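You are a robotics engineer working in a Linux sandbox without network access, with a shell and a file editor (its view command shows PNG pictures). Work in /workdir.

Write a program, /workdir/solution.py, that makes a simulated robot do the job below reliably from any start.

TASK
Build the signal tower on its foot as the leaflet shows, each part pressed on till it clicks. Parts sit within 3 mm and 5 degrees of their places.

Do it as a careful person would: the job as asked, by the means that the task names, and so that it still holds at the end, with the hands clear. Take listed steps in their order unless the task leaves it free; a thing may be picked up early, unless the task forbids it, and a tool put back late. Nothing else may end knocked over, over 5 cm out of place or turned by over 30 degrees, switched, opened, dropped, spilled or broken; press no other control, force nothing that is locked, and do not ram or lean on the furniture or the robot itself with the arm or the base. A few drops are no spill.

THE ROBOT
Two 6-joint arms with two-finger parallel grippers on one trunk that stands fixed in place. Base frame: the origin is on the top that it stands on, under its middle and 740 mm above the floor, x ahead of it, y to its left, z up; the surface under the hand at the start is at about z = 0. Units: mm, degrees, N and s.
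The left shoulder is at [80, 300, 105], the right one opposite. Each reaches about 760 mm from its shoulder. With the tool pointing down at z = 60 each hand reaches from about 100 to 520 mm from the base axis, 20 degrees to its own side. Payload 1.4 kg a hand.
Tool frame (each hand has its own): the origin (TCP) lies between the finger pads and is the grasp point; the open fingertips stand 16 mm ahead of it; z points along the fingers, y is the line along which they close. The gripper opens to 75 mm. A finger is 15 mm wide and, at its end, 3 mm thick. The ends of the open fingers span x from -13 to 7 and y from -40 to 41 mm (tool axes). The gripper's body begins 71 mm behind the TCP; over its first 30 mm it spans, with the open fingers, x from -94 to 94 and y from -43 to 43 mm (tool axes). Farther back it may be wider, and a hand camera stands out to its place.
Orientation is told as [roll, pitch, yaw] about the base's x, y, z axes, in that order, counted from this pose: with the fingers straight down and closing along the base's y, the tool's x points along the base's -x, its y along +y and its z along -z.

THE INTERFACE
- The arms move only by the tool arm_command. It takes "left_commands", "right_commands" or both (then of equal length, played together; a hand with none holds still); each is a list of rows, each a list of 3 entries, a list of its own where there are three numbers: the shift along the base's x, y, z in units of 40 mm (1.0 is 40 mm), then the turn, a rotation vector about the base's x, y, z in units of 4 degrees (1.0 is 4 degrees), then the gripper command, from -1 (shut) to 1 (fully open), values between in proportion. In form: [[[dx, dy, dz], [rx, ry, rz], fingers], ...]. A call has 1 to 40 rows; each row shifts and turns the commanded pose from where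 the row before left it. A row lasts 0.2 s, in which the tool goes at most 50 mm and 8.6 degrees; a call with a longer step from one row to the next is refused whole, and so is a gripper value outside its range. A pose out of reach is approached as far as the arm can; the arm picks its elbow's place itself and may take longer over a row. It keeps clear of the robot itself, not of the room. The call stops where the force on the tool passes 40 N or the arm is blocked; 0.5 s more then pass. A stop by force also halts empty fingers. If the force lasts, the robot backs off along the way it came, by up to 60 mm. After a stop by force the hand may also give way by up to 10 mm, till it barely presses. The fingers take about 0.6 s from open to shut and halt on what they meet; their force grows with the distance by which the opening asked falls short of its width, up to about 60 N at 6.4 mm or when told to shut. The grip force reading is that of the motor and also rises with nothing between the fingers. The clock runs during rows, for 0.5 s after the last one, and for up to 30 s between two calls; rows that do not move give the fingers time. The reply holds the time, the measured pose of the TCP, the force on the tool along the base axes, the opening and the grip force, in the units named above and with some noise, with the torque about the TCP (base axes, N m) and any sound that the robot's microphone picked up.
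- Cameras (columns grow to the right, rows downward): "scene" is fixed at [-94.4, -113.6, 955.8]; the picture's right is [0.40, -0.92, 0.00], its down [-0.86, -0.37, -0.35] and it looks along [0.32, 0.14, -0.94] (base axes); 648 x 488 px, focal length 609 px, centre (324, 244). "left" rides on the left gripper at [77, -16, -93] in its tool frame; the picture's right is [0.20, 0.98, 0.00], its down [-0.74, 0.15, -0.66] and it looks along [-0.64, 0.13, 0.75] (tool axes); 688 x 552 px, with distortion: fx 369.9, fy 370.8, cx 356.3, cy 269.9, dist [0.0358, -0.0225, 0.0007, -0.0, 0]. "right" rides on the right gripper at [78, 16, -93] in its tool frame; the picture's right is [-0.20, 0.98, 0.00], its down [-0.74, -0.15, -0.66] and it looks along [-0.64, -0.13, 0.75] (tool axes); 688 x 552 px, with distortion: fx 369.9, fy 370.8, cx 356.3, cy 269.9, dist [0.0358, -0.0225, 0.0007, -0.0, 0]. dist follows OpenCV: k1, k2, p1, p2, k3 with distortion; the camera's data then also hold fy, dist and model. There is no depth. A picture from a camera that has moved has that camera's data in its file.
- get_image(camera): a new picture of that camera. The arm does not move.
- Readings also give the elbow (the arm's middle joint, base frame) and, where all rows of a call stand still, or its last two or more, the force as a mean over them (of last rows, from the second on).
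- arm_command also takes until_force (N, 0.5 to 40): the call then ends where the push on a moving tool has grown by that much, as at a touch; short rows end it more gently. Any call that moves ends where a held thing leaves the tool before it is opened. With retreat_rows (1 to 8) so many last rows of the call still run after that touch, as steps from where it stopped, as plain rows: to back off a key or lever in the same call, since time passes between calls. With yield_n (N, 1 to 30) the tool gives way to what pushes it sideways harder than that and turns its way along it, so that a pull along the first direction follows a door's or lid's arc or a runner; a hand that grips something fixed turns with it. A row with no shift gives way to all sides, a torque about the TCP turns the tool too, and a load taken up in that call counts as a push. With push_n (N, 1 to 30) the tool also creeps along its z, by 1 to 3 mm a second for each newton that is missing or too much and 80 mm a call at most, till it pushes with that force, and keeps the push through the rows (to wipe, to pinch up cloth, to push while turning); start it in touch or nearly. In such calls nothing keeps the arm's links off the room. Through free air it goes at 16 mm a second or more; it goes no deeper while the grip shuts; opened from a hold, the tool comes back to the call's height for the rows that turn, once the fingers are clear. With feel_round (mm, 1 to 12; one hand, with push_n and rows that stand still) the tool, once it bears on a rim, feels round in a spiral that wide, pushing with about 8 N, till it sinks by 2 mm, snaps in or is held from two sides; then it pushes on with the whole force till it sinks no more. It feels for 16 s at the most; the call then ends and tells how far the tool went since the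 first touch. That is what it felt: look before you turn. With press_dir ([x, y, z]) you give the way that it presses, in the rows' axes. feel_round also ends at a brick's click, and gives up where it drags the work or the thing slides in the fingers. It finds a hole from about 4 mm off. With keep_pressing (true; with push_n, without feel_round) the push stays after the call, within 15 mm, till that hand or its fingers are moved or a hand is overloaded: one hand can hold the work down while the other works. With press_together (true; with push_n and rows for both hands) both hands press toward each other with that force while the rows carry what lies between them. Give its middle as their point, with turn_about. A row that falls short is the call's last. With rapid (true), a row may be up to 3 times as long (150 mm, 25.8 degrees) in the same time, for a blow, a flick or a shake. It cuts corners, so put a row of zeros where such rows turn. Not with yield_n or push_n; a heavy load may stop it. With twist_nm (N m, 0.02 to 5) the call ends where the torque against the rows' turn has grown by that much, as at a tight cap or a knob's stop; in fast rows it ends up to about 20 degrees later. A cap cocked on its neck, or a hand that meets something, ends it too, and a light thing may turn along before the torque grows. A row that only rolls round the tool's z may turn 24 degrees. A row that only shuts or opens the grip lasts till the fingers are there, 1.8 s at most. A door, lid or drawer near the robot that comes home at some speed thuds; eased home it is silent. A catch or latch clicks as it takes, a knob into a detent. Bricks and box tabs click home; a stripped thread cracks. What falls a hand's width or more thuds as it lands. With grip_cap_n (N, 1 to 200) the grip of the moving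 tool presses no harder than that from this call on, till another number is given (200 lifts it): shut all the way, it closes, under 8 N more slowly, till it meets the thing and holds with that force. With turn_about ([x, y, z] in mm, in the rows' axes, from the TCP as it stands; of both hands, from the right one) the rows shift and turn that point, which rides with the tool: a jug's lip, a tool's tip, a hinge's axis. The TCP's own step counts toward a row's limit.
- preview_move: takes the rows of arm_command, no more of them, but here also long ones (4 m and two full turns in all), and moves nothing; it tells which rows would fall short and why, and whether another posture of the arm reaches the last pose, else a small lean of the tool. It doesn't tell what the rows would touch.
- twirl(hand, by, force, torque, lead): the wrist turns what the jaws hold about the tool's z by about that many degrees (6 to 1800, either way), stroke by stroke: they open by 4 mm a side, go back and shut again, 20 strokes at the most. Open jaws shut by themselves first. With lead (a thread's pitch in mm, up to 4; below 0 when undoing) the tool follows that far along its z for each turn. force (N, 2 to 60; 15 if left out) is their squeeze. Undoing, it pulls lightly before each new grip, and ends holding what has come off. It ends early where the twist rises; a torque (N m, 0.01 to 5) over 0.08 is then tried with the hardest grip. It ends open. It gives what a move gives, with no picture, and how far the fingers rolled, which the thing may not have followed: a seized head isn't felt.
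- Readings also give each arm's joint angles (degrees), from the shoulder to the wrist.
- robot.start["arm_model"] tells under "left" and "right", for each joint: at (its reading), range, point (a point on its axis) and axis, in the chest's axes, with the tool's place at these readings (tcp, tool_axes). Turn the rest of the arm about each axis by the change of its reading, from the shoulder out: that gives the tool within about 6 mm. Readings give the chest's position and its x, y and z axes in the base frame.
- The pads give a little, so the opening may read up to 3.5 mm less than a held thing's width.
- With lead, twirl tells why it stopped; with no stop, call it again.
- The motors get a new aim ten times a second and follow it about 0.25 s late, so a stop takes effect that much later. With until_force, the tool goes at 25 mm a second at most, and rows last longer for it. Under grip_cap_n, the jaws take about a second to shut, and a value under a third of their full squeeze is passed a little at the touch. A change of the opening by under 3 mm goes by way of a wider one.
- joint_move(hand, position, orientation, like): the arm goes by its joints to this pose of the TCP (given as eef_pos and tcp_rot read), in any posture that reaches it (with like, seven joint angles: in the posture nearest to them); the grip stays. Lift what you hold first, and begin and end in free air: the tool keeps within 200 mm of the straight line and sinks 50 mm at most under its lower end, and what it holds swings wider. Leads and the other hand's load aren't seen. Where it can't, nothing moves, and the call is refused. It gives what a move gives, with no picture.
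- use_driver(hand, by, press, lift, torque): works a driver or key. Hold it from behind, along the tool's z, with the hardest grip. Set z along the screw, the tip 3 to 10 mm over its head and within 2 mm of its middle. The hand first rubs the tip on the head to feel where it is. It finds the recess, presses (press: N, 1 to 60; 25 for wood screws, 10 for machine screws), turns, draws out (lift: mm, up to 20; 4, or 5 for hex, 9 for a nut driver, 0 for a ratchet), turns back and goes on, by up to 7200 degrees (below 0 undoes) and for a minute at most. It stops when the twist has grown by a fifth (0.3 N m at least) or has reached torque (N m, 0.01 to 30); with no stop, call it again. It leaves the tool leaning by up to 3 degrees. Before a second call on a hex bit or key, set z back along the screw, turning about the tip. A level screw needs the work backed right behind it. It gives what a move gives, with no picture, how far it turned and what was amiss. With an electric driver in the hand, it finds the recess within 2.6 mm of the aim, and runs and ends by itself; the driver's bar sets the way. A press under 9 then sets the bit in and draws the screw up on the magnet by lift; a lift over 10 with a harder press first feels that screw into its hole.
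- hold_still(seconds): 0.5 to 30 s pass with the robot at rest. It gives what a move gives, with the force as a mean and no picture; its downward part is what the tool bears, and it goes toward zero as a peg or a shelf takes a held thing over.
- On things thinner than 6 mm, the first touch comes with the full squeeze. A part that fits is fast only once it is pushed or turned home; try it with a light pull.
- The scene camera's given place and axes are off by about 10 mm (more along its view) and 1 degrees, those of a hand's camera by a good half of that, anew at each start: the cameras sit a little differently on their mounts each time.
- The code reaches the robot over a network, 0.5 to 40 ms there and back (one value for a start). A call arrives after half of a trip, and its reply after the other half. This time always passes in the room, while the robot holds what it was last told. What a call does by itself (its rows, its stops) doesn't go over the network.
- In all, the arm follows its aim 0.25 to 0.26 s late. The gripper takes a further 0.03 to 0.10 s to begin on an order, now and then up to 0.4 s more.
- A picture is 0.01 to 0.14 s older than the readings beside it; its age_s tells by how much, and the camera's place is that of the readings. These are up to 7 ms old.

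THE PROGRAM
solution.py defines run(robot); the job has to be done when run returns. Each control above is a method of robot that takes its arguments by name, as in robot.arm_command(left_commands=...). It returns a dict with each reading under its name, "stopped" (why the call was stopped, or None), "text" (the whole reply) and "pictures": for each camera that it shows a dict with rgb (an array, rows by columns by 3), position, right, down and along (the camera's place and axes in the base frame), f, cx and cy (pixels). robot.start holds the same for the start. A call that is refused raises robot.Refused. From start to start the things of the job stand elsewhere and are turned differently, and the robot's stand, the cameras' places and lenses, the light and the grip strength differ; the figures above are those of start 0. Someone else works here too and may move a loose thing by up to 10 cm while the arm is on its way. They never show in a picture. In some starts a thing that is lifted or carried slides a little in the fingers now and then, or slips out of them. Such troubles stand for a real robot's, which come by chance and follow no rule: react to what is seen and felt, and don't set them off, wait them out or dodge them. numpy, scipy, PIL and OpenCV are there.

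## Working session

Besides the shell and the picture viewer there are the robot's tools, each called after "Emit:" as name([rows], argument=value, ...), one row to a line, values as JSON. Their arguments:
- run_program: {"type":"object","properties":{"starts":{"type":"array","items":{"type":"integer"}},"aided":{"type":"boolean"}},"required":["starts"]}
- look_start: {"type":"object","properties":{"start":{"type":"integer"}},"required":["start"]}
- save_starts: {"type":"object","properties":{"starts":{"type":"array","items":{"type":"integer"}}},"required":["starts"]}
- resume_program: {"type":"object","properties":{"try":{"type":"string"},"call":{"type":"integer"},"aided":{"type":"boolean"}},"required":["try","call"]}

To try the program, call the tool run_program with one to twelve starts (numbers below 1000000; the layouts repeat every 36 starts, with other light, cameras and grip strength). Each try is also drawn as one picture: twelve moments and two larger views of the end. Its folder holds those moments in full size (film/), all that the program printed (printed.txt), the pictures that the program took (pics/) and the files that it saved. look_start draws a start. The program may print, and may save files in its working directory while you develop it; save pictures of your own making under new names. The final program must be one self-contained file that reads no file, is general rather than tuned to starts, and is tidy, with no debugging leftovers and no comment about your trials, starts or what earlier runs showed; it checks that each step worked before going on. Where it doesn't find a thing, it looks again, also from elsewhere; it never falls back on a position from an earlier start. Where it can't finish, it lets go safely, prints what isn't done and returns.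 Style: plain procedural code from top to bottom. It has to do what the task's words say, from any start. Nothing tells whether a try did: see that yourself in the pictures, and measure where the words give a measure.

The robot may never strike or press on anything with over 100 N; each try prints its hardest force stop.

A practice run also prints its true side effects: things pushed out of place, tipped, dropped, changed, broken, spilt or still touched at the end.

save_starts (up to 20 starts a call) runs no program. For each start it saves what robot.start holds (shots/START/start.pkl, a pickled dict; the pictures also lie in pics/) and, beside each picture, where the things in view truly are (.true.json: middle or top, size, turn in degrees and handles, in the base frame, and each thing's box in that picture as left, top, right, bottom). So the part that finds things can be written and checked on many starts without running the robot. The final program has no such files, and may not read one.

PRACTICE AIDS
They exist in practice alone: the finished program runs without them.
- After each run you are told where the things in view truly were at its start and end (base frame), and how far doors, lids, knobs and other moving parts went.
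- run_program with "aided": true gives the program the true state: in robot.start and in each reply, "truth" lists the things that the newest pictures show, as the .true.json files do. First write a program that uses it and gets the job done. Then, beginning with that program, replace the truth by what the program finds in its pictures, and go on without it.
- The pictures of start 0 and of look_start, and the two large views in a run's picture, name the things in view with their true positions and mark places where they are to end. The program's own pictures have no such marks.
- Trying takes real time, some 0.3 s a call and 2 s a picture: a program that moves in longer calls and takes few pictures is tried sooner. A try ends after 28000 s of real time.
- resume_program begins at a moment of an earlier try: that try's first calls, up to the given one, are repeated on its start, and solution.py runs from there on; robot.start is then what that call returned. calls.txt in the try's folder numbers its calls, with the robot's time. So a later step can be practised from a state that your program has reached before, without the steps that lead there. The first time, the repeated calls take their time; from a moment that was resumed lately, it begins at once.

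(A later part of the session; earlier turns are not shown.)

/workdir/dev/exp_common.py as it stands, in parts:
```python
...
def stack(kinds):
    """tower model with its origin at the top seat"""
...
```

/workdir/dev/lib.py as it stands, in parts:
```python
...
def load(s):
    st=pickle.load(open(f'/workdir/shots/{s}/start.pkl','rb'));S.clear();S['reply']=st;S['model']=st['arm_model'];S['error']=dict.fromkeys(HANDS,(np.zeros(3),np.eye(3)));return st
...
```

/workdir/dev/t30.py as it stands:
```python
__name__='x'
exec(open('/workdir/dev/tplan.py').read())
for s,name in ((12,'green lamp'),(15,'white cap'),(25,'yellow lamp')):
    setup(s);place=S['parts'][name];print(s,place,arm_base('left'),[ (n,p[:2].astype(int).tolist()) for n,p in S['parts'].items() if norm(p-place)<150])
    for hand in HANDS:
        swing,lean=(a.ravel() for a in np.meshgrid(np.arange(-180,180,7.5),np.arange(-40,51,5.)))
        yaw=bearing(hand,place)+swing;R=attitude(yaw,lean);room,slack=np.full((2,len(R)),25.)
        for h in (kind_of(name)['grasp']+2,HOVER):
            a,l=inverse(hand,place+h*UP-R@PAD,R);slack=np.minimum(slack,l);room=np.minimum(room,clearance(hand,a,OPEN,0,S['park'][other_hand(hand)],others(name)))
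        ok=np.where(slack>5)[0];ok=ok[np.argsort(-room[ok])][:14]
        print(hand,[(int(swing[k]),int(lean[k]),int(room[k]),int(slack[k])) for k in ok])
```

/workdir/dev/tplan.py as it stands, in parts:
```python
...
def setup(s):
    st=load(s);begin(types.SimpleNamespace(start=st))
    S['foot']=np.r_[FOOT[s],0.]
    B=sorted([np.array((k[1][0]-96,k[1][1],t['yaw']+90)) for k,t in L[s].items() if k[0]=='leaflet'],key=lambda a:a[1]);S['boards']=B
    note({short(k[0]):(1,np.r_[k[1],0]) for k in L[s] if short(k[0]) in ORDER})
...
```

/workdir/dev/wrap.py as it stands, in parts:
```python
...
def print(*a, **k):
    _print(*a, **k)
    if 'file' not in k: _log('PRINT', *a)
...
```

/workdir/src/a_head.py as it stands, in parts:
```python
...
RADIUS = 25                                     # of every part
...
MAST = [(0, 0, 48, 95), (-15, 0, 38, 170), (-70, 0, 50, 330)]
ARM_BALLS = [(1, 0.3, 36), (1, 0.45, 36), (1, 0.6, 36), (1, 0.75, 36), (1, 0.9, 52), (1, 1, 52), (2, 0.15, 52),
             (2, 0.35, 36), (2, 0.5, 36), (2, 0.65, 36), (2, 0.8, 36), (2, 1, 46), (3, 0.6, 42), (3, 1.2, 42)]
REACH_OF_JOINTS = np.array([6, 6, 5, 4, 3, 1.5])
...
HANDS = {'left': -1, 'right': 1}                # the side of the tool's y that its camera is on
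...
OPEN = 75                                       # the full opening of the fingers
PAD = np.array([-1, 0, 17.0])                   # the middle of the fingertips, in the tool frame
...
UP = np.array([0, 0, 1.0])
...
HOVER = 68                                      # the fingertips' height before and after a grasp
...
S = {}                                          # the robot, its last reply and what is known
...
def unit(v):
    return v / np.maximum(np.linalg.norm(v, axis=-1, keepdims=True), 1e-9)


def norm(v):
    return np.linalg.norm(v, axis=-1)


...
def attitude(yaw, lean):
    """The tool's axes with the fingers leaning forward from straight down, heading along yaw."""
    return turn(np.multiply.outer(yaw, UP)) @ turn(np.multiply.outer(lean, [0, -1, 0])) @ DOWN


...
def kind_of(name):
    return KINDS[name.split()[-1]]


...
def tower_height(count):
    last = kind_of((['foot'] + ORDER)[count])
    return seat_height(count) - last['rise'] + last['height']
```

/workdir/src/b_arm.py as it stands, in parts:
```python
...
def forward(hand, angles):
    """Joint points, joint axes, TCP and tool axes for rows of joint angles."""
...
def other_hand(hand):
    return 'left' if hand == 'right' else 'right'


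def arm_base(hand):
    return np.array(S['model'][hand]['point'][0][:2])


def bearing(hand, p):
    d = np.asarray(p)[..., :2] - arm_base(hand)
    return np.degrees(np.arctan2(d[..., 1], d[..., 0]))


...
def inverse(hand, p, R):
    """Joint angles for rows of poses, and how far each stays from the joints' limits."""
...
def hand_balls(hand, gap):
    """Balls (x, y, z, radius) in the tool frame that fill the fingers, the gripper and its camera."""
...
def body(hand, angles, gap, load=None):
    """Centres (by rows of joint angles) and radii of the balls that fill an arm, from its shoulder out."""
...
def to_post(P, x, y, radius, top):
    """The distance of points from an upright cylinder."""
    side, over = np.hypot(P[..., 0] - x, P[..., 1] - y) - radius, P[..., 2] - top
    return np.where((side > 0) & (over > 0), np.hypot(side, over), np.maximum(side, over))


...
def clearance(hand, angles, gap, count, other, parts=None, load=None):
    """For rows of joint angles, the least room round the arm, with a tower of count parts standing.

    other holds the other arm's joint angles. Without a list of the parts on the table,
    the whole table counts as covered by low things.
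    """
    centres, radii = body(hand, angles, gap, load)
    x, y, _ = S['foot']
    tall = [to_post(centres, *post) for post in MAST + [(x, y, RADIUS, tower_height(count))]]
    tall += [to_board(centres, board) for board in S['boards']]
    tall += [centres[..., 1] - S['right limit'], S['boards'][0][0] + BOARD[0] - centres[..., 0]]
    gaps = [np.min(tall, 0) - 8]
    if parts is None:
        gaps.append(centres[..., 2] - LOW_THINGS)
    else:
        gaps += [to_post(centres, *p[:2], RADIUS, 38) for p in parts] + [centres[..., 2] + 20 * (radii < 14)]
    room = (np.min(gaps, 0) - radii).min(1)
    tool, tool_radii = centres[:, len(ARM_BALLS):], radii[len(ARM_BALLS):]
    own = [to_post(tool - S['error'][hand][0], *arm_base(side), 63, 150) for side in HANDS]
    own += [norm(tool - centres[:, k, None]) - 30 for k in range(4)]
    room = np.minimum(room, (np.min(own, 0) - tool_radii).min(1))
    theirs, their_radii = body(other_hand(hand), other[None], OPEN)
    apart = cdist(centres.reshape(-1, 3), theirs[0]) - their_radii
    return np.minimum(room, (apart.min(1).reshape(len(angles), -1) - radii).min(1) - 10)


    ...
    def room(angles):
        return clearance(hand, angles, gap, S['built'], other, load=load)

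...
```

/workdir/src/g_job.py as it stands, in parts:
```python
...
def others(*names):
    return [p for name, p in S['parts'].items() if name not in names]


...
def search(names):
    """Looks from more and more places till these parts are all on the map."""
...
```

```bash
cd /workdir && cat > dev/t31.py <<'E'
__name__='x'
exec(open('/workdir/dev/tplan.py').read())
from scipy.optimize import minimize
setup(0)
O=pickle.load(open('runs/021_start0/prev.pkl','rb'));D=[]
k=len(ARM_BALLS)
for hand,b,r,swing,lean,P,R,a,t in O:
    m=re.search(r'\(row (\d+): ([^;]*); short by ([\d.]+)',t)
    pts=forward(hand,a)[0];c,rad=body(hand,a,OPEN)
    mm=(to_post(c[:,k:],*arm_base(hand),45,150)-rad[k:])
    if m:
        row=int(m[1])-2
        if row<1 or 'body' not in m[2]: print('odd',t[:150]);continue
        row=max(row-1,0)
    else: row=mm.min(1).argmin()
    up=norm(c[row,k:,None]-c[row,None,:4])-30-rad[k:,None]
    D.append((bool(m),hand,b,r,swing,lean,row,mm[row].min(),mm[row].argmin(),up.min(),c[row],pts[row]))
nb=len(rad)-k;print(nb,sum(d[0] for d in D),len(D))
for hit in (1,0):
    print('hit' if hit else 'free')
    for d in sorted([d for d in D if d[0]==hit],key=lambda d:(-1)**hit*d[7])[:28]:
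        c=d[10][k+d[8]]-np.r_[arm_base(d[1]),0];fw=unit((d[11][1]-d[11][0])*[1,1,0])
        print(d[1][0],'b%4d r%4d sw%4d ln%3d row%3d post %4.0f ball %d up %4.0f'%(*d[2:7],d[7],d[8]-nb,d[9]),np.round([c@fw,c@np.cross(UP,fw),c[2]]))
pickle.dump(D,open('dev/V.pkl','wb'))
E
python3 dev/t31.py
```

```text
odd left hand would fall short: row 1, 2, 3, 4, 5, 6, 7, 8, 9, 10, 11, 12, 13, 14, 15, 16, 17, 18, 19, 20, 21, 22, 23, 24, 25, 26, 27, 28, 29, 30, 31, 32,
odd left hand would fall short: row 1, 2, 3, 4, 5, 6, 7, 8, 9, 10, 11, 12, 13, 14, 15, 16, 17, 18, 19, 20, 21, 22, 23, 24, 25, 26, 27, 28, 29, 30, 31, 32,
odd left hand would fall short: row 2, 29, 30, 31, 32, 33, 34, 35, 36, 37, 38 (row 2: the arm would meet the robot's body; short by 5.0 mm and 1.0 degrees
odd left hand would fall short: row 2, 3, 4, 5, 6, 7, 8, 9, 10, 11, 12, 13, 14, 15, 16, 17, 18, 19, 20, 21, 22, 23, 24, 25, 26, 27, 28, 29, 30, 31, 32, 33
odd left hand would fall short: row 2, 3, 4, 5, 6, 7, 25, 26, 27, 28, 29, 30, 31, 32, 33, 34, 35, 36, 37, 38 (row 2: the arm would meet the robot's body; 
odd right hand would fall short: row 2, 3, 4, 5, 6, 11, 12, 13, 14, 15, 16, 17, 18, 19, 20, 21, 22, 23, 24, 25, 26, 27, 28, 29, 30, 31, 32, 33, 34, 35, 36
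odd right hand would fall short: row 2, 3, 4, 5, 6, 7, 8, 9, 29, 30, 31, 32, 33, 34, 35, 36, 37, 38 (row 2: the arm would meet the robot's body; short by 
odd right hand would fall short: row 2, 28, 29, 30, 31, 32, 33, 34, 35, 36, 37, 38 (row 2: the arm would meet the robot's body; short by 5.0 mm and 3.0 de
odd right hand would fall short: row 1, 2, 3, 4, 5, 6, 7, 8, 9, 10, 11, 12, 13, 14, 15, 16, 17, 18, 19, 20, 21, 22, 23, 24, 25, 26, 27, 28, 29, 30, 31, 32
76 222 251
hit
l b -40 r  94 sw  -1 ln  2 row 16 post   44 ball -3 up   -7 [ -1. -14. 220.]
l b -78 r  94 sw -15 ln  0 row 18 post   40 ball -3 up  -10 [  4.   8. 216.]
r b  50 r  91 sw  12 ln  3 row 16 post   39 ball -55 up  -11 [ 82.  37. 144.]
l b -69 r 101 sw  -5 ln 10 row 15 post   36 ball -3 up   -7 [ -9.  -6. 212.]
l b -27 r  93 sw -15 ln  1 row 18 post   36 ball -3 up  -10 [ -1.  10. 212.]
l b -12 r  96 sw   2 ln  9 row 16 post   33 ball -3 up   -5 [-10. -20. 209.]
r b  -2 r  92 sw   0 ln 12 row 14 post   32 ball -3 up   -6 [-15.  16. 208.]
r b  36 r  99 sw  17 ln -1 row 20 post   31 ball -3 up  -11 [ 11. -11. 207.]
r b  81 r  91 sw  21 ln  5 row 18 post   30 ball -47 up   -9 [ 76.  36. 148.]
r b  57 r 106 sw   5 ln 14 row 15 post   28 ball -3 up   -9 [-11.   4. 204.]
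l b   0 r  96 sw -25 ln  5 row 19 post   24 ball -3 up   -7 [ -4.  28. 200.]
l b  13 r 116 sw  -3 ln 16 row 15 post   24 ball -3 up   -8 [ -4.  -8. 200.]
r b  28 r 114 sw   7 ln -3 row 22 post   24 ball -3 up  -10 [ 31.   3. 200.]
l b -62 r  99 sw -23 ln  6 row 19 post   23 ball -3 up   -9 [ -2.  26. 199.]
r b  84 r 103 sw   0 ln 17 row 14 post   22 ball -3 up   -9 [-11.  14. 198.]
l b   0 r 100 sw -16 ln 17 row 15 post   22 ball -3 up   -9 [-19.  19. 198.]
l b -91 r  98 sw -50 ln  6 row 14 post   21 ball -48 up   41 [ 70. -18. 163.]
r b   8 r 106 sw  15 ln 10 row 18 post   21 ball -3 up  -13 [ -3. -15. 197.]
l b -45 r 107 sw -22 ln  0 row 22 post   19 ball -3 up  -11 [ 17.  21. 195.]
l b   8 r 100 sw -27 ln  0 row 22 post   19 ball -3 up  -10 [ 10.  28. 195.]
l b -61 r 115 sw -66 ln  0 row 22 post   18 ball -38 up   50 [ 76.  -5. 144.]
l b  -7 r 121 sw  -5 ln  6 row 20 post   18 ball -3 up  -11 [ 18.  -5. 194.]
l b -52 r 113 sw -16 ln 14 row 17 post   18 ball -3 up  -11 [ -3.  18. 194.]
r b  -6 r 106 sw  47 ln  7 row 21 post   18 ball -37 up   27 [ 71.  24. 149.]
l b -22 r 106 sw -63 ln  2 row 15 post   18 ball -48 up   49 [ 68.  -4. 163.]
r b  61 r 103 sw  26 ln  0 row 22 post   18 ball -3 up  -10 [ 11. -28. 194.]
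r b  44 r  94 sw -42 ln  6 row 16 post   17 ball -48 up   51 [ 65. -24. 158.]
l b   0 r 121 sw -57 ln 10 row 24 post   17 ball -26 up   55 [ 78. -16. 163.]
free
r b  -2 r 151 sw -15 ln  5 row 33 post    0 ball -3 up   36 [ 56.  44. 130.]
r b -14 r 132 sw  -9 ln -9 row 34 post    1 ball -3 up   17 [ 65.  30. 148.]
l b -66 r 150 sw  12 ln  2 row 31 post    1 ball -3 up   27 [ 61. -39. 146.]
l b -22 r 126 sw  21 ln -4 row 35 post    3 ball -3 up   30 [ 54. -50. 137.]
l b -61 r 158 sw  17 ln 12 row 32 post    4 ball -3 up   46 [ 56. -50. 122.]
l b -35 r 137 sw  21 ln  2 row 36 post    4 ball -3 up   43 [ 53. -53. 121.]
l b -11 r 130 sw -44 ln -3 row 36 post    6 ball -3 up   37 [ 50.  58. 130.]
l b  -4 r 159 sw  -6 ln -3 row 35 post    6 ball -3 up   26 [ 77.  -4. 135.]
l b -40 r 162 sw  18 ln 15 row 26 post    6 ball -3 up   41 [ 57. -52. 147.]
r b  65 r 176 sw  13 ln  4 row 36 post    7 ball -3 up   43 [ 77. -10. 117.]
r b  25 r 145 sw -10 ln -5 row 35 post    8 ball -3 up   28 [ 71.  33. 138.]
l b -43 r 165 sw -35 ln 25 row 24 post    9 ball -3 up   52 [ 59.  54. 134.]
l b   6 r 170 sw -20 ln  1 row 35 post    9 ball -3 up   37 [ 77.  22. 127.]
r b  24 r 150 sw -17 ln  0 row 34 post   10 ball -3 up   38 [ 66.  46. 134.]
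r b -13 r 142 sw  40 ln 26 row 24 post   10 ball -3 up   53 [ 49. -65. 133.]
l b -50 r 157 sw -31 ln -1 row 35 post   10 ball -3 up   37 [ 70.  40. 132.]
r b  21 r 189 sw   4 ln  9 row 30 post   11 ball -3 up   38 [ 81.   6. 139.]
l b  14 r 129 sw -46 ln 14 row 26 post   12 ball -3 up   45 [ 40.  72. 149.]
l b -64 r 141 sw  28 ln 12 row 34 post   12 ball -3 up   58 [ 49. -68. 113.]
r b  27 r 140 sw -28 ln 13 row 33 post   13 ball -3 up   57 [ 49.  69. 116.]
r b  25 r 158 sw -14 ln  0 row 33 post   13 ball -3 up   36 [ 73.  41. 140.]
r b  78 r 174 sw -16 ln 13 row 35 post   14 ball -3 up   62 [ 70.  48. 106.]
l b -27 r 186 sw   3 ln  8 row 33 post   14 ball -3 up   46 [ 82. -23. 125.]
r b  94 r 173 sw -15 ln 10 row 28 post   14 ball -3 up   43 [ 71.  46. 146.]
r b -12 r 158 sw  39 ln 26 row 31 post   14 ball -3 up   73 [ 60. -61.  97.]
l b   2 r 187 sw  12 ln 15 row 32 post   14 ball -3 up   57 [ 76. -39. 117.]
r b  35 r 158 sw   9 ln -8 row 36 post   15 ball -3 up   27 [ 86.  -0. 136.]
l b -58 r 193 sw  14 ln 24 row 32 post   15 ball -3 up   73 [ 74. -44.  97.]
```

```bash
cd /workdir && cat > dev/t32.py <<'E'
__name__='x'
exec(open('/workdir/dev/tplan.py').read())
from scipy.optimize import least_squares
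setup(0);D=pickle.load(open('dev/V.pkl','rb'));k=len(ARM_BALLS)
rad=hand_balls('left',75)[:,3]
C=np.array([d[10][k:] for d in D]);P=np.array([d[11] for d in D]);hit=np.array([d[0] for d in D])
B=np.array([arm_base(d[1]) for d in D])
def seg(C,a,b):
    u=(b-a)[:,None];t=np.clip(((C-a[:,None])*u).sum(2)/(u*u).sum(2),0,1);return norm(C-a[:,None]-t[...,None]*u)
def comps(x):
    r=rad+x[4]*(np.arange(len(rad))>=len(rad)-3)+x[5]*(rad==20)
    return np.array([to_post(C-np.c_[B,0*hit][:,None],0,0,x[0],x[1])-r,norm(C-P[:,1,None])-x[2]-r,seg(C,P[:,1],P[:,2])-x[3]-r])
def res(x):
    m=comps(x).min((0,2));return np.r_[np.where(hit,m,np.minimum(m,0)),0.3*x[4:]]
for x0 in ([45,90,45,25,0,0],[50,130,35,20,0,0]):
    x=least_squares(res,x0,loss='soft_l1',f_scale=3).x;r=res(x)[:-2];print(x.round(1),np.percentile(r[hit],[0,5,25,50,75,95,100]).round(1),r[~hit].min())
c=comps(x)
for i in np.argsort(-np.abs(r))[:25]:
    w=np.unravel_index(c[:,i].argmin(),c[:,i].shape);d=D[i];q=C[i,w[1]]-np.r_[B[i],0];fw=unit((P[i,1]-P[i,0])*[1,1,0])
    print(hit[i],d[1][0],'b%4d r%4d sw%4d ln%3d row%3d'%d[2:7],round(r[i]),w[0],hand_balls(d[1],75)[w[1]].round(),np.round([q@fw,q@np.cross(UP,fw),q[2]]))
print(P[0].round())
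E
python3 dev/t32.py
```

```text
[ 47.2 164.9  51.2  37.2 -16.5  -2.9] [-11.1  -5.4  -2.   -0.2   2.4   7.8  15.6] -1.47310823009823
[ 47.6 165.   51.2  37.3 -16.5  -5. ] [-11.4  -5.5  -2.   -0.2   2.4   7.8  15.2] -1.4487634361245085
True r b  42 r 120 sw  46 ln -3 row 32 15 0 [  88.   16. -103.   26.] [ 41. -60. 151.]
True r b  79 r 124 sw  45 ln  9 row 25 12 1 [ -8.  50. -52.  12.] [ 88.  25. 129.]
True r b  76 r 162 sw  -3 ln 20 row 21 -11 0 [  88.   16. -103.   26.] [ 39.  23. 162.]
True l b   5 r 116 sw  10 ln 23 row 19 -10 0 [  88.  -16. -103.   26.] [ -5. -41. 164.]
True r b  65 r 109 sw  34 ln  0 row 24 10 2 [  88.   16. -103.   26.] [ 22. -41. 186.]
True l b -65 r 124 sw -41 ln  6 row 25 10 0 [  88.  -16. -103.   26.] [ 31.  59. 169.]
True l b -22 r 130 sw  13 ln 24 row 21 -10 0 [  88.  -16. -103.   26.] [ 11. -46. 152.]
True r b  91 r 118 sw  37 ln -4 row 26 10 0 [  88.   16. -103.   26.] [ 37. -45. 181.]
True r b  98 r 122 sw  41 ln 12 row 25 10 1 [ -8.  50. -52.  12.] [ 83.  30. 129.]
True r b  66 r 117 sw  40 ln -2 row 26 10 0 [  88.   16. -103.   26.] [ 34. -51. 178.]
True r b  84 r 142 sw  32 ln  2 row 29 9 0 [  88.   16. -103.   26.] [ 50. -43. 156.]
True r b  10 r 159 sw  -7 ln 22 row 22 -9 0 [  88.   16. -103.   26.] [ 36.  32. 151.]
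True l b -94 r 143 sw   8 ln 27 row 17 -9 0 [  88.  -16. -103.   26.] [ 15. -34. 166.]
True l b -17 r 114 sw -32 ln -3 row 25 9 2 [  88.  -16. -103.   26.] [ 31.  37. 186.]
True r b  95 r 122 sw  27 ln  6 row 22 9 2 [  88.   16. -103.   26.] [ 23. -34. 184.]
True r b  -8 r  95 sw -39 ln 24 row 19 -9 0 [ -8. -50. -52.  12.] [ 35. -38. 155.]
True r b  90 r 160 sw  20 ln 24 row 18 -8 0 [  88.   16. -103.   26.] [ 35. -28. 166.]
True l b -47 r 122 sw -39 ln  0 row 26 8 0 [  88.  -16. -103.   26.] [ 35.  51. 174.]
True l b  -6 r 124 sw -27 ln 12 row 20 8 0 [  88.  -16. -103.   26.] [ 16.  39. 182.]
True l b -50 r 147 sw -27 ln  1 row 28 7 0 [  88.  -16. -103.   26.] [ 55.  33. 162.]
True r b  84 r 120 sw  -9 ln 26 row 17 -7 0 [  88.   16. -103.   26.] [ -5.  39. 168.]
True l b  -1 r 132 sw -37 ln 26 row 25 7 1 [  88.  -16. -103.   26.] [ 34.  62. 127.]
True r b -10 r 177 sw   7 ln 20 row 21 -6 0 [  88.   16. -103.   26.] [ 51.   0. 161.]
True l b   4 r 104 sw -42 ln -2 row 26 6 1 [ -4. -46. -36.   9.] [ 84. -18. 108.]
True r b  54 r 156 sw  26 ln  0 row 33 6 1 [  88.   16. -103.   26.] [ 66. -33. 140.]
[[ 60. 300.  64.]
 [ 80. 300. 105.]
 [-76. 299. 318.]
 [175. 301. 344.]
 [233. 302. 284.]
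 [206. 302. 239.]]
```

```bash
cd /workdir && cat > dev/t32.py <<'E'
__name__='x'
exec(open('/workdir/dev/tplan.py').read())
from scipy.optimize import least_squares
setup(0);D=pickle.load(open('dev/V.pkl','rb'));k=len(ARM_BALLS)
rad=hand_balls('left',75)[:,3]
C=np.array([d[10][k:] for d in D]);P=np.array([d[11] for d in D]);hit=np.array([d[0] for d in D])
B=np.array([arm_base(d[1]) for d in D]);side=np.array([HANDS[d[1]] for d in D])
T=[]
for d,c in zip(D,C):
    hb=hand_balls(d[1],75)[:,:3];T.append(np.linalg.lstsq(np.c_[hb,np.ones(len(hb))],c,rcond=None)[0])
T=np.array(T)
def seg(C,a,b):
    u=(b-a)[:,None];t=np.clip(((C-a[:,None])*u).sum(2)/(u*u).sum(2),0,1);return norm(C-a[:,None]-t[...,None]*u)
def comps(x):
    cam=x[5:].reshape(-1,4);c=np.concatenate([C[:,:-3],np.stack([np.einsum('ni,nij->nj',np.c_[0*side+b[0],side*b[1],0*side+b[2],0*side+1],T) for b in cam],1)],1)
    r=np.r_[rad[:-3]+x[4]*(rad[:-3]==20),cam[:,3]]
    return np.array([to_post(c-np.c_[B,0*hit][:,None],0,0,x[0],x[1])-r,norm(c-P[:,1,None])-x[2]-r,seg(c,P[:,1],P[:,2])-x[3]-r])
def res(x):
    m=comps(x).min((0,2));return np.r_[np.where(hit,m,np.minimum(m,0)),0.05*(x-x0)]
best=None;rng=np.random.default_rng(0)
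for i in range(12):
    x0=np.array([45,90,48,33,0, 88,16,-103,16,60,12,-110,14,20,6,-125,16.])
    o=least_squares(res,x0+rng.normal(0,6,17),loss='soft_l1',f_scale=3);x=o.x;r=res(x)[:len(hit)];print(round(o.cost),x.round(),np.percentile(r[hit],[0,5,25,50,75,95,100]).round(1),r[~hit].min().round())
    if best is None or o.cost<best[0]:best=o.cost,x
x=best[1];c=comps(x);r=res(x)[:len(hit)]
for i in np.argsort(-np.abs(r))[:12]:
    w=np.unravel_index(c[:,i].argmin(),c[:,i].shape);d=D[i];q=C[i,w[1]]-np.r_[B[i],0];fw=unit((P[i,1]-P[i,0])*[1,1,0])
    print(hit[i],d[1][0],'b%4d r%4d sw%4d ln%3d row%3d'%d[2:7],round(r[i]),w[0],hand_balls(d[1],75)[w[1]].round(),np.round([q@fw,q@np.cross(UP,fw),q[2]]))
E
python3 dev/t32.py
```

```text
763 [  45.   90.   51.   35.   -2.   90.   14.  -70.   -5.   66.   24. -163.
   52.   20.    6. -125.   16.] [-18.2  -4.5  -1.5   0.    1.8   4.7  11.2] -15.0
807 [  45.   90.   51.   34.   -5.   81.   18.  -68.    0.   87.   16. -105.
   10.   20.    6. -125.   16.] [-9.6 -4.1 -2.  -0.2  2.4  6.1 12.5] -1.0
606 [  45.   90.   48.   51.   -6.   62.   28. -123.   11.   71.   20. -153.
   31.   20.    6. -125.   16.] [-8.3 -4.7 -1.7 -0.2  1.8  3.8 12.7] -5.0
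607 [  45.   90.   51.   50.   -6.   71.   20. -153.   32.   60.   20. -108.
    9.   20.    6. -125.   16.] [-8.3 -4.7 -1.7 -0.1  1.7  3.8 12.7] -5.0
507 [  45.   90.   48.   51.   -6.   64.   22. -159.   37.   92.   15. -147.
   12.   20.    6. -125.   16.] [-8.  -3.9 -1.4 -0.   1.5  3.8 10.9] -7.0
807 [  45.   90.   51.   34.   -5.   81.   18.  -68.    0.   87.   16. -105.
   10.   20.    6. -125.   16.] [-9.6 -4.1 -2.  -0.2  2.4  6.1 12.5] -1.0
798 [  45.   90.   51.   34.   -5.   88.   15.  -82.    3.   69.   31. -160.
   46.   20.    6. -125.   16.] [-9.9 -5.1 -1.7  0.1  2.   4.8 10.7] -15.0
616 [  45.   90.   49.   51.   -6.   71.   20. -153.   32.   79.    4. -124.
    4.   20.    6. -125.   16.] [-8.2 -4.8 -1.7 -0.1  1.9  4.1 12.6] -5.0
507 [  45.   90.   48.   51.   -6.   64.   22. -159.   37.   91.   15. -148.
   12.   20.    6. -125.   16.] [-8.  -3.9 -1.4  0.   1.5  3.8 11. ] -7.0
505 [  45.   90.   48.   51.   -6.   91.   15. -148.   12.   64.   22. -159.
   37.   20.    6. -125.   16.] [-8.  -3.9 -1.4  0.   1.5  3.8 10.9] -8.0
807 [  45.   90.   51.   34.   -5.   81.   18.  -68.    0.   87.   16. -105.
   10.   20.    6. -125.   16.] [-9.6 -4.1 -2.  -0.2  2.4  6.1 12.5] -1.0
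796 [  45.   90.   51.   34.   -3.   89.   15.  -82.    3.   70.   32. -161.
   45.   20.    6. -125.   16.] [-9.8 -5.2 -1.8  0.   2.   5.  11.2] -14.0
True r b  79 r 124 sw  45 ln  9 row 25 11 2 [  55.   12. -120.   14.] [ 59. -51. 187.]
True r b  37 r 149 sw  32 ln 13 row 30 -8 2 [  55.   12. -120.   14.] [ 71. -37. 155.]
False l b -11 r 130 sw -44 ln -3 row 36 -8 2 [  55.  -12. -120.   14.] [ 81.  44. 145.]
True l b  13 r 182 sw  15 ln 24 row 33 -7 2 [  55.  -12. -120.   14.] [ 83. -34. 121.]
True r b  90 r 140 sw  34 ln 14 row 28 -7 2 [  55.   12. -120.   14.] [ 61. -39. 163.]
True r b  -2 r 102 sw -26 ln  0 row 35 -6 2 [  55.   12. -120.   14.] [ 53.  42. 148.]
True l b  -3 r 140 sw -51 ln 28 row 26 6 2 [ -8. -50. -52.  12.] [ 77. -37. 119.]
True r b  -8 r  95 sw -39 ln 24 row 19 -6 2 [ -1. -44. -22.   6.] [ 44. -41. 125.]
True r b  84 r 120 sw  -9 ln 26 row 17 5 2 [  88.   16. -103.   26.] [ -5.  39. 168.]
True l b -65 r 124 sw -41 ln  6 row 25 5 2 [  55.  -12. -120.   14.] [ 59.  44. 190.]
True r b  98 r 122 sw  41 ln 12 row 25 5 2 [  55.   12. -120.   14.] [ 51. -48. 182.]
True r b  61 r 153 sw  21 ln 29 row 15 5 2 [  55.   12. -120.   14.] [ 45. -23. 201.]
```

```bash
cd /workdir && cat > dev/ed.py <<'E'
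import re
def sub(f,a,b,n=1):
    s=open(f).read(); assert s.count(a)>=1,(f,a); open(f,'w').write(s.replace(a,b) if n==0 else s.replace(a,b,n))
def fn(f,name,text):
    """replace a top-level function"""
    s=open(f).read();m=re.search(r'^def %s\(.*?(?=^\n\n\S|\Z)'%name,s,re.S|re.M);assert m,name
    open(f,'w').write(s[:m.start()]+text.strip('\n')+'\n'+s[m.end():])
A,B,C,D,E,F,G=[f'/workdir/src/{x}.py' for x in 'a_head b_arm c_fit d_find e_move f_look g_job'.split()]
E
python3 - <<'X'
exec(open('dev/ed.py').read())
sub(A,"""ARM_BALLS = [(1, 0.3, 36), (1, 0.45, 36), (1, 0.6, 36), (1, 0.75, 36), (1, 0.9, 52), (1, 1, 52), (2, 0.15, 52),
             (2, 0.35, 36), (2, 0.5, 36), (2, 0.65, 36), (2, 0.8, 36), (2, 1, 46), (3, 0.6, 42), (3, 1.2, 42)]""",
"""ARM_BALLS = [(1, 0, 36), (1, 0.15, 36), (1, 0.3, 36), (1, 0.45, 36), (1, 0.6, 36), (1, 0.75, 36), (1, 0.9, 52),
             (1, 1, 52), (2, 0.15, 52), (2, 0.35, 36), (2, 0.5, 36), (2, 0.65, 36), (2, 0.8, 36), (2, 1, 46),
             (3, 0.6, 42), (3, 1.2, 42)]""")
sub(B,"""    own = [to_post(tool - S['error'][hand][0], *arm_base(side), 63, 150) for side in HANDS]
    own += [norm(tool - centres[:, k, None]) - 30 for k in range(4)]
""","""    own = [to_post(tool, *arm_base(hand), 50, 90), to_post(tool, *arm_base(other_hand(hand)), 75, 160)]
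    own += [norm(tool - centres[:, k, None]) - radius for k, radius in enumerate((54, 40, 36, 36, 36, 36))]
""")
X
python3 dev/t30.py
```

```text
12 [ 137. -241.    0.] [ 60. 300.] [('green lamp', [137, -241]), ('red lens', [261, -203]), ('grey buzzer', [104, -120])]
left [(-30, 45, -5, 25), (-22, 45, -11, 25), (-52, 35, -12, 19), (-22, 50, -13, 25), (-15, 50, -13, 25), (-30, 50, -13, 25), (-45, 35, -13, 25), (-30, 40, -14, 25), (-37, 40, -14, 25), (-52, 40, -14, 25), (-52, 45, -14, 25), (120, -35, -15, 9), (-52, 50, -15, 25), (-37, 35, -15, 25)]
right [(-30, -25, 1, 7), (-45, -15, 1, 9), (-37, -20, 0, 8), (-45, -10, 0, 10), (-37, -15, -1, 9), (-67, -40, -3, 5), (-45, -5, -3, 11), (-30, -20, -3, 8), (-52, -15, -3, 9), (-22, -25, -3, 6), (-37, -10, -4, 10), (-60, -25, -4, 7), (-60, -30, -4, 6), (-37, -25, -4, 7)]
15 [148. 251.   0.] [ 60. 300.] [('yellow lamp', [181, 174]), ('white cap', [148, 251])]
left [(45, -30, 8, 6), (45, -25, 7, 7), (45, -20, 6, 8), (37, -25, 5, 7), (52, -35, 5, 5), (37, -30, 5, 5), (45, -15, 4, 10), (52, -30, 4, 6), (37, -20, 4, 8), (52, -25, 3, 7), (45, -10, 2, 11), (60, -35, 1, 5), (52, -20, 1, 8), (60, -30, 0, 7)]
right [(60, 45, 0, 15), (52, 40, -2, 22), (37, 45, -3, 25), (52, 45, -4, 25), (45, 40, -5, 25), (45, 45, -6, 25), (30, 45, -10, 25), (37, 40, -12, 25), (60, 50, -13, 25), (30, 50, -13, 25), (45, 50, -13, 25), (37, 50, -13, 25), (22, 50, -13, 25), (52, 50, -13, 25)]
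25 [ 30. 104.   0.] [ 60. 300.] [('yellow lamp', [30, 104])]
left [(120, -35, 20, 24), (120, -30, 17, 24), (112, -35, 17, 22), (112, -30, 16, 22), (-127, -25, 16, 22), (-127, -20, 16, 21), (-127, -15, 16, 16), (-127, -10, 16, 11), (127, -30, 14, 21), (-127, -30, 14, 21), (-120, -35, 14, 24), (105, -35, 14, 19), (-120, -30, 13, 24), (105, -30, 13, 20)]
right [(-75, -10, 18, 6), (-82, -20, 15, 6), (-82, -15, 15, 8), (-82, -10, 14, 9), (-90, -35, 13, 7), (-90, -30, 13, 8), (-90, -25, 13, 10), (-90, -20, 12, 11), (-90, -40, 12, 5), (-90, -15, 11, 12), (-97, -40, 11, 14), (-75, -5, 11, 9), (-97, -35, 11, 15), (-97, -30, 11, 15)]
```

```bash
cd /workdir && python3 - <<'X'
exec(open('dev/ed.py').read())
sub(A,"[(1, 0, 36), (1, 0.15, 36),","[(1, 0, 40), (1, 0.15, 36),")
sub(B,"""    own = [to_post(tool, *arm_base(hand), 50, 90), to_post(tool, *arm_base(other_hand(hand)), 75, 160)]
""","""    own = [to_post(tool, *arm_base(side), 48, 90) for side in HANDS]
""")
X
cat > dev/t33.py <<'E'
__name__='x'
exec(open('/workdir/dev/tplan.py').read())
def why(hand,a,parts,count=0):
    centres,radii=body(hand,a,OPEN);c=centres[0];k=len(ARM_BALLS);x,y,_=S['foot'];T={}
    for i,post in enumerate(MAST+[(x,y,RADIUS,tower_height(count))]):T[f'post{i}']=to_post(c,*post)-8-radii
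    for i,p in enumerate(parts):T[f'part{p[:2]}']=to_post(c,*p[:2],RADIUS,38)-radii
    T['table']=c[:,2]+20*(radii<14)-radii
    big=np.r_[np.full(k,999),np.zeros(len(c)-k)]
    for s in HANDS:T['base'+s]=to_post(c,*arm_base(s),48,90)-radii+big
    for j,r in enumerate((54,40,36,36,36,36)):T[f'own{j}']=norm(c-c[j])-r-radii+big
    th,tr=body(other_hand(hand),S['park'][other_hand(hand)][None],OPEN);T['other']=(cdist(c,th[0])-tr).min(1)-radii-10
    return [(n,round(v.min()),int(v.argmin()-k)) for n,v in sorted(T.items(),key=lambda t:t[1].min())[:3]]
for s,name in ((12,'green lamp'),(15,'white cap')):
    setup(s);place=S['parts'][name]
    for hand in HANDS:
        swing,lean=(a.ravel() for a in np.meshgrid(np.arange(-180,180,7.5),np.arange(-40,51,5.)))
        yaw=bearing(hand,place)+swing;R=attitude(yaw,lean);room,slack=np.full((2,len(R)),25.);AA=[]
        for h in (kind_of(name)['grasp']+2,HOVER):
            a,l=inverse(hand,place+h*UP-R@PAD,R);AA.append(a);slack=np.minimum(slack,l);room=np.minimum(room,clearance(hand,a,OPEN,0,S['park'][other_hand(hand)],others(name)))
        ok=np.where(slack>5)[0];ok=ok[np.argsort(-room[ok])][:5]
        for k in ok:print(s,hand,(int(swing[k]),int(lean[k]),int(room[k]),int(slack[k])),why(hand,AA[0][k:k+1],others(name)),why(hand,AA[1][k:k+1],others(name))[:1])
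print(hand_balls('left',75).round()[[*range(0,76,2)]].astype(int).tolist())
E
python3 dev/t33.py
```

```text
12 left (-22, 45, 0, 25) [('table', 0, 73), ('other', 8, 48), ('part[ 104. -120.]', 9, 73)] [('other', 17, 18)]
12 left (-22, 40, 0, 25) [('other', 0, 48), ('part[ 104. -120.]', 8, 73), ('baseright', 10, 48)] [('other', 3, -1)]
12 left (-30, 40, -1, 25) [('post3', -2, 73), ('other', 6, 48), ('table', 13, 73)] [('other', 3, -1)]
12 left (-30, 45, -3, 25) [('post3', -3, 73), ('table', 0, 73), ('other', 14, 48)] [('other', 19, -1)]
12 left (-15, 45, -6, 25) [('part[ 104. -120.]', -7, 73), ('table', 0, 73), ('other', 1, 48)] [('other', 12, 18)]
12 right (-30, -25, 1, 7) [('own1', 2, 73), ('own0', 3, 73), ('part[ 261. -203.]', 4, 68)] [('own0', 14, 0)]
12 right (-45, -15, 1, 9) [('part[ 261. -203.]', 3, 49), ('own0', 6, 73), ('own1', 14, 73)] [('own0', 1, 12)]
12 right (-37, -20, 0, 8) [('part[ 261. -203.]', 0, 49), ('own0', 2, 73), ('own1', 6, 73)] [('own0', 8, 6)]
12 right (-45, -10, 0, 10) [('own0', 4, 73), ('part[ 261. -203.]', 12, 49), ('own1', 15, 73)] [('own0', -1, 12)]
12 right (-37, -15, -1, 9) [('own0', -2, 73), ('own1', 5, 73), ('part[ 261. -203.]', 8, 49)] [('own0', 7, 12)]
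15 left (45, -30, 8, 6) [('part[181. 174.]', 10, 20), ('own1', 19, 73), ('own0', 19, 73)] [('own0', 9, 7)]
15 left (45, -25, 7, 7) [('part[181. 174.]', 9, 20), ('own0', 14, 73), ('own1', 17, 73)] [('own0', 7, 7)]
15 left (45, -20, 6, 8) [('part[181. 174.]', 9, 20), ('own0', 10, 73), ('own1', 16, 73)] [('own0', 6, 7)]
15 left (37, -25, 5, 7) [('part[181. 174.]', 5, 30), ('own0', 10, 73), ('own1', 11, 73)] [('own0', 12, 7)]
15 left (52, -35, 5, 5) [('part[181. 174.]', 15, 20), ('table', 20, 4), ('baseleft', 22, 1)] [('own0', 5, 7)]
15 right (30, 40, 4, 25) [('other', 5, 49), ('baseleft', 11, 49), ('table', 12, 73)] [('other', 13, 49)]
15 right (37, 40, 3, 25) [('part[250.  88.]', 3, 73), ('other', 11, 49), ('part[181. 174.]', 11, 73)] [('other', 19, 49)]
15 right (37, 35, 2, 25) [('other', 3, 49), ('part[250.  88.]', 9, 73), ('baseleft', 9, 49)] [('other', 11, 49)]
15 right (45, 35, 2, 21) [('part[250.  88.]', 2, 73), ('other', 10, 49), ('part[181. 174.]', 11, 73)] [('other', 12, -1)]
15 right (60, 45, 0, 15) [('table', -1, 73), ('part[181. 174.]', 6, 29), ('part[250.  88.]', 6, 73)] [('other', 23, -1)]
[[3, -40, 15, 2], [-2, -40, 15, 2], [-6, -40, 15, 2], [2, -40, 3, 3], [-8, -40, 3, 3], [-17, -40, 3, 3], [1, -42, -11, 4], [-9, -42, -11, 4], [-19, -42, -11, 4], [-29, -42, -11, 4], [-1, -44, -22, 6], [-13, -44, -22, 6], [-26, -44, -22, 6], [-38, -44, -22, 6], [-4, -46, -36, 9], [-16, -46, -36, 9], [-29, -46, -36, 9], [-42, -46, -36, 9], [-54, -46, -36, 9], [-8, -50, -52, 12], [-20, -50, -52, 12], [-33, -50, -52, 12], [-46, -50, -52, 12], [-59, -50, -52, 12], [-72, -50, -52, 12], [-12, -50, -81, 20], [-12, 0, -81, 20], [-12, 50, -81, 20], [-33, -25, -81, 20], [-33, 25, -81, 20], [-53, -50, -81, 20], [-53, 0, -81, 20], [-53, 50, -81, 20], [-74, -25, -81, 20], [-74, 25, -81,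 20], [-44, 0, -115, 36], [-44, 0, -175, 36], [55, -12, -120, 14]]
```

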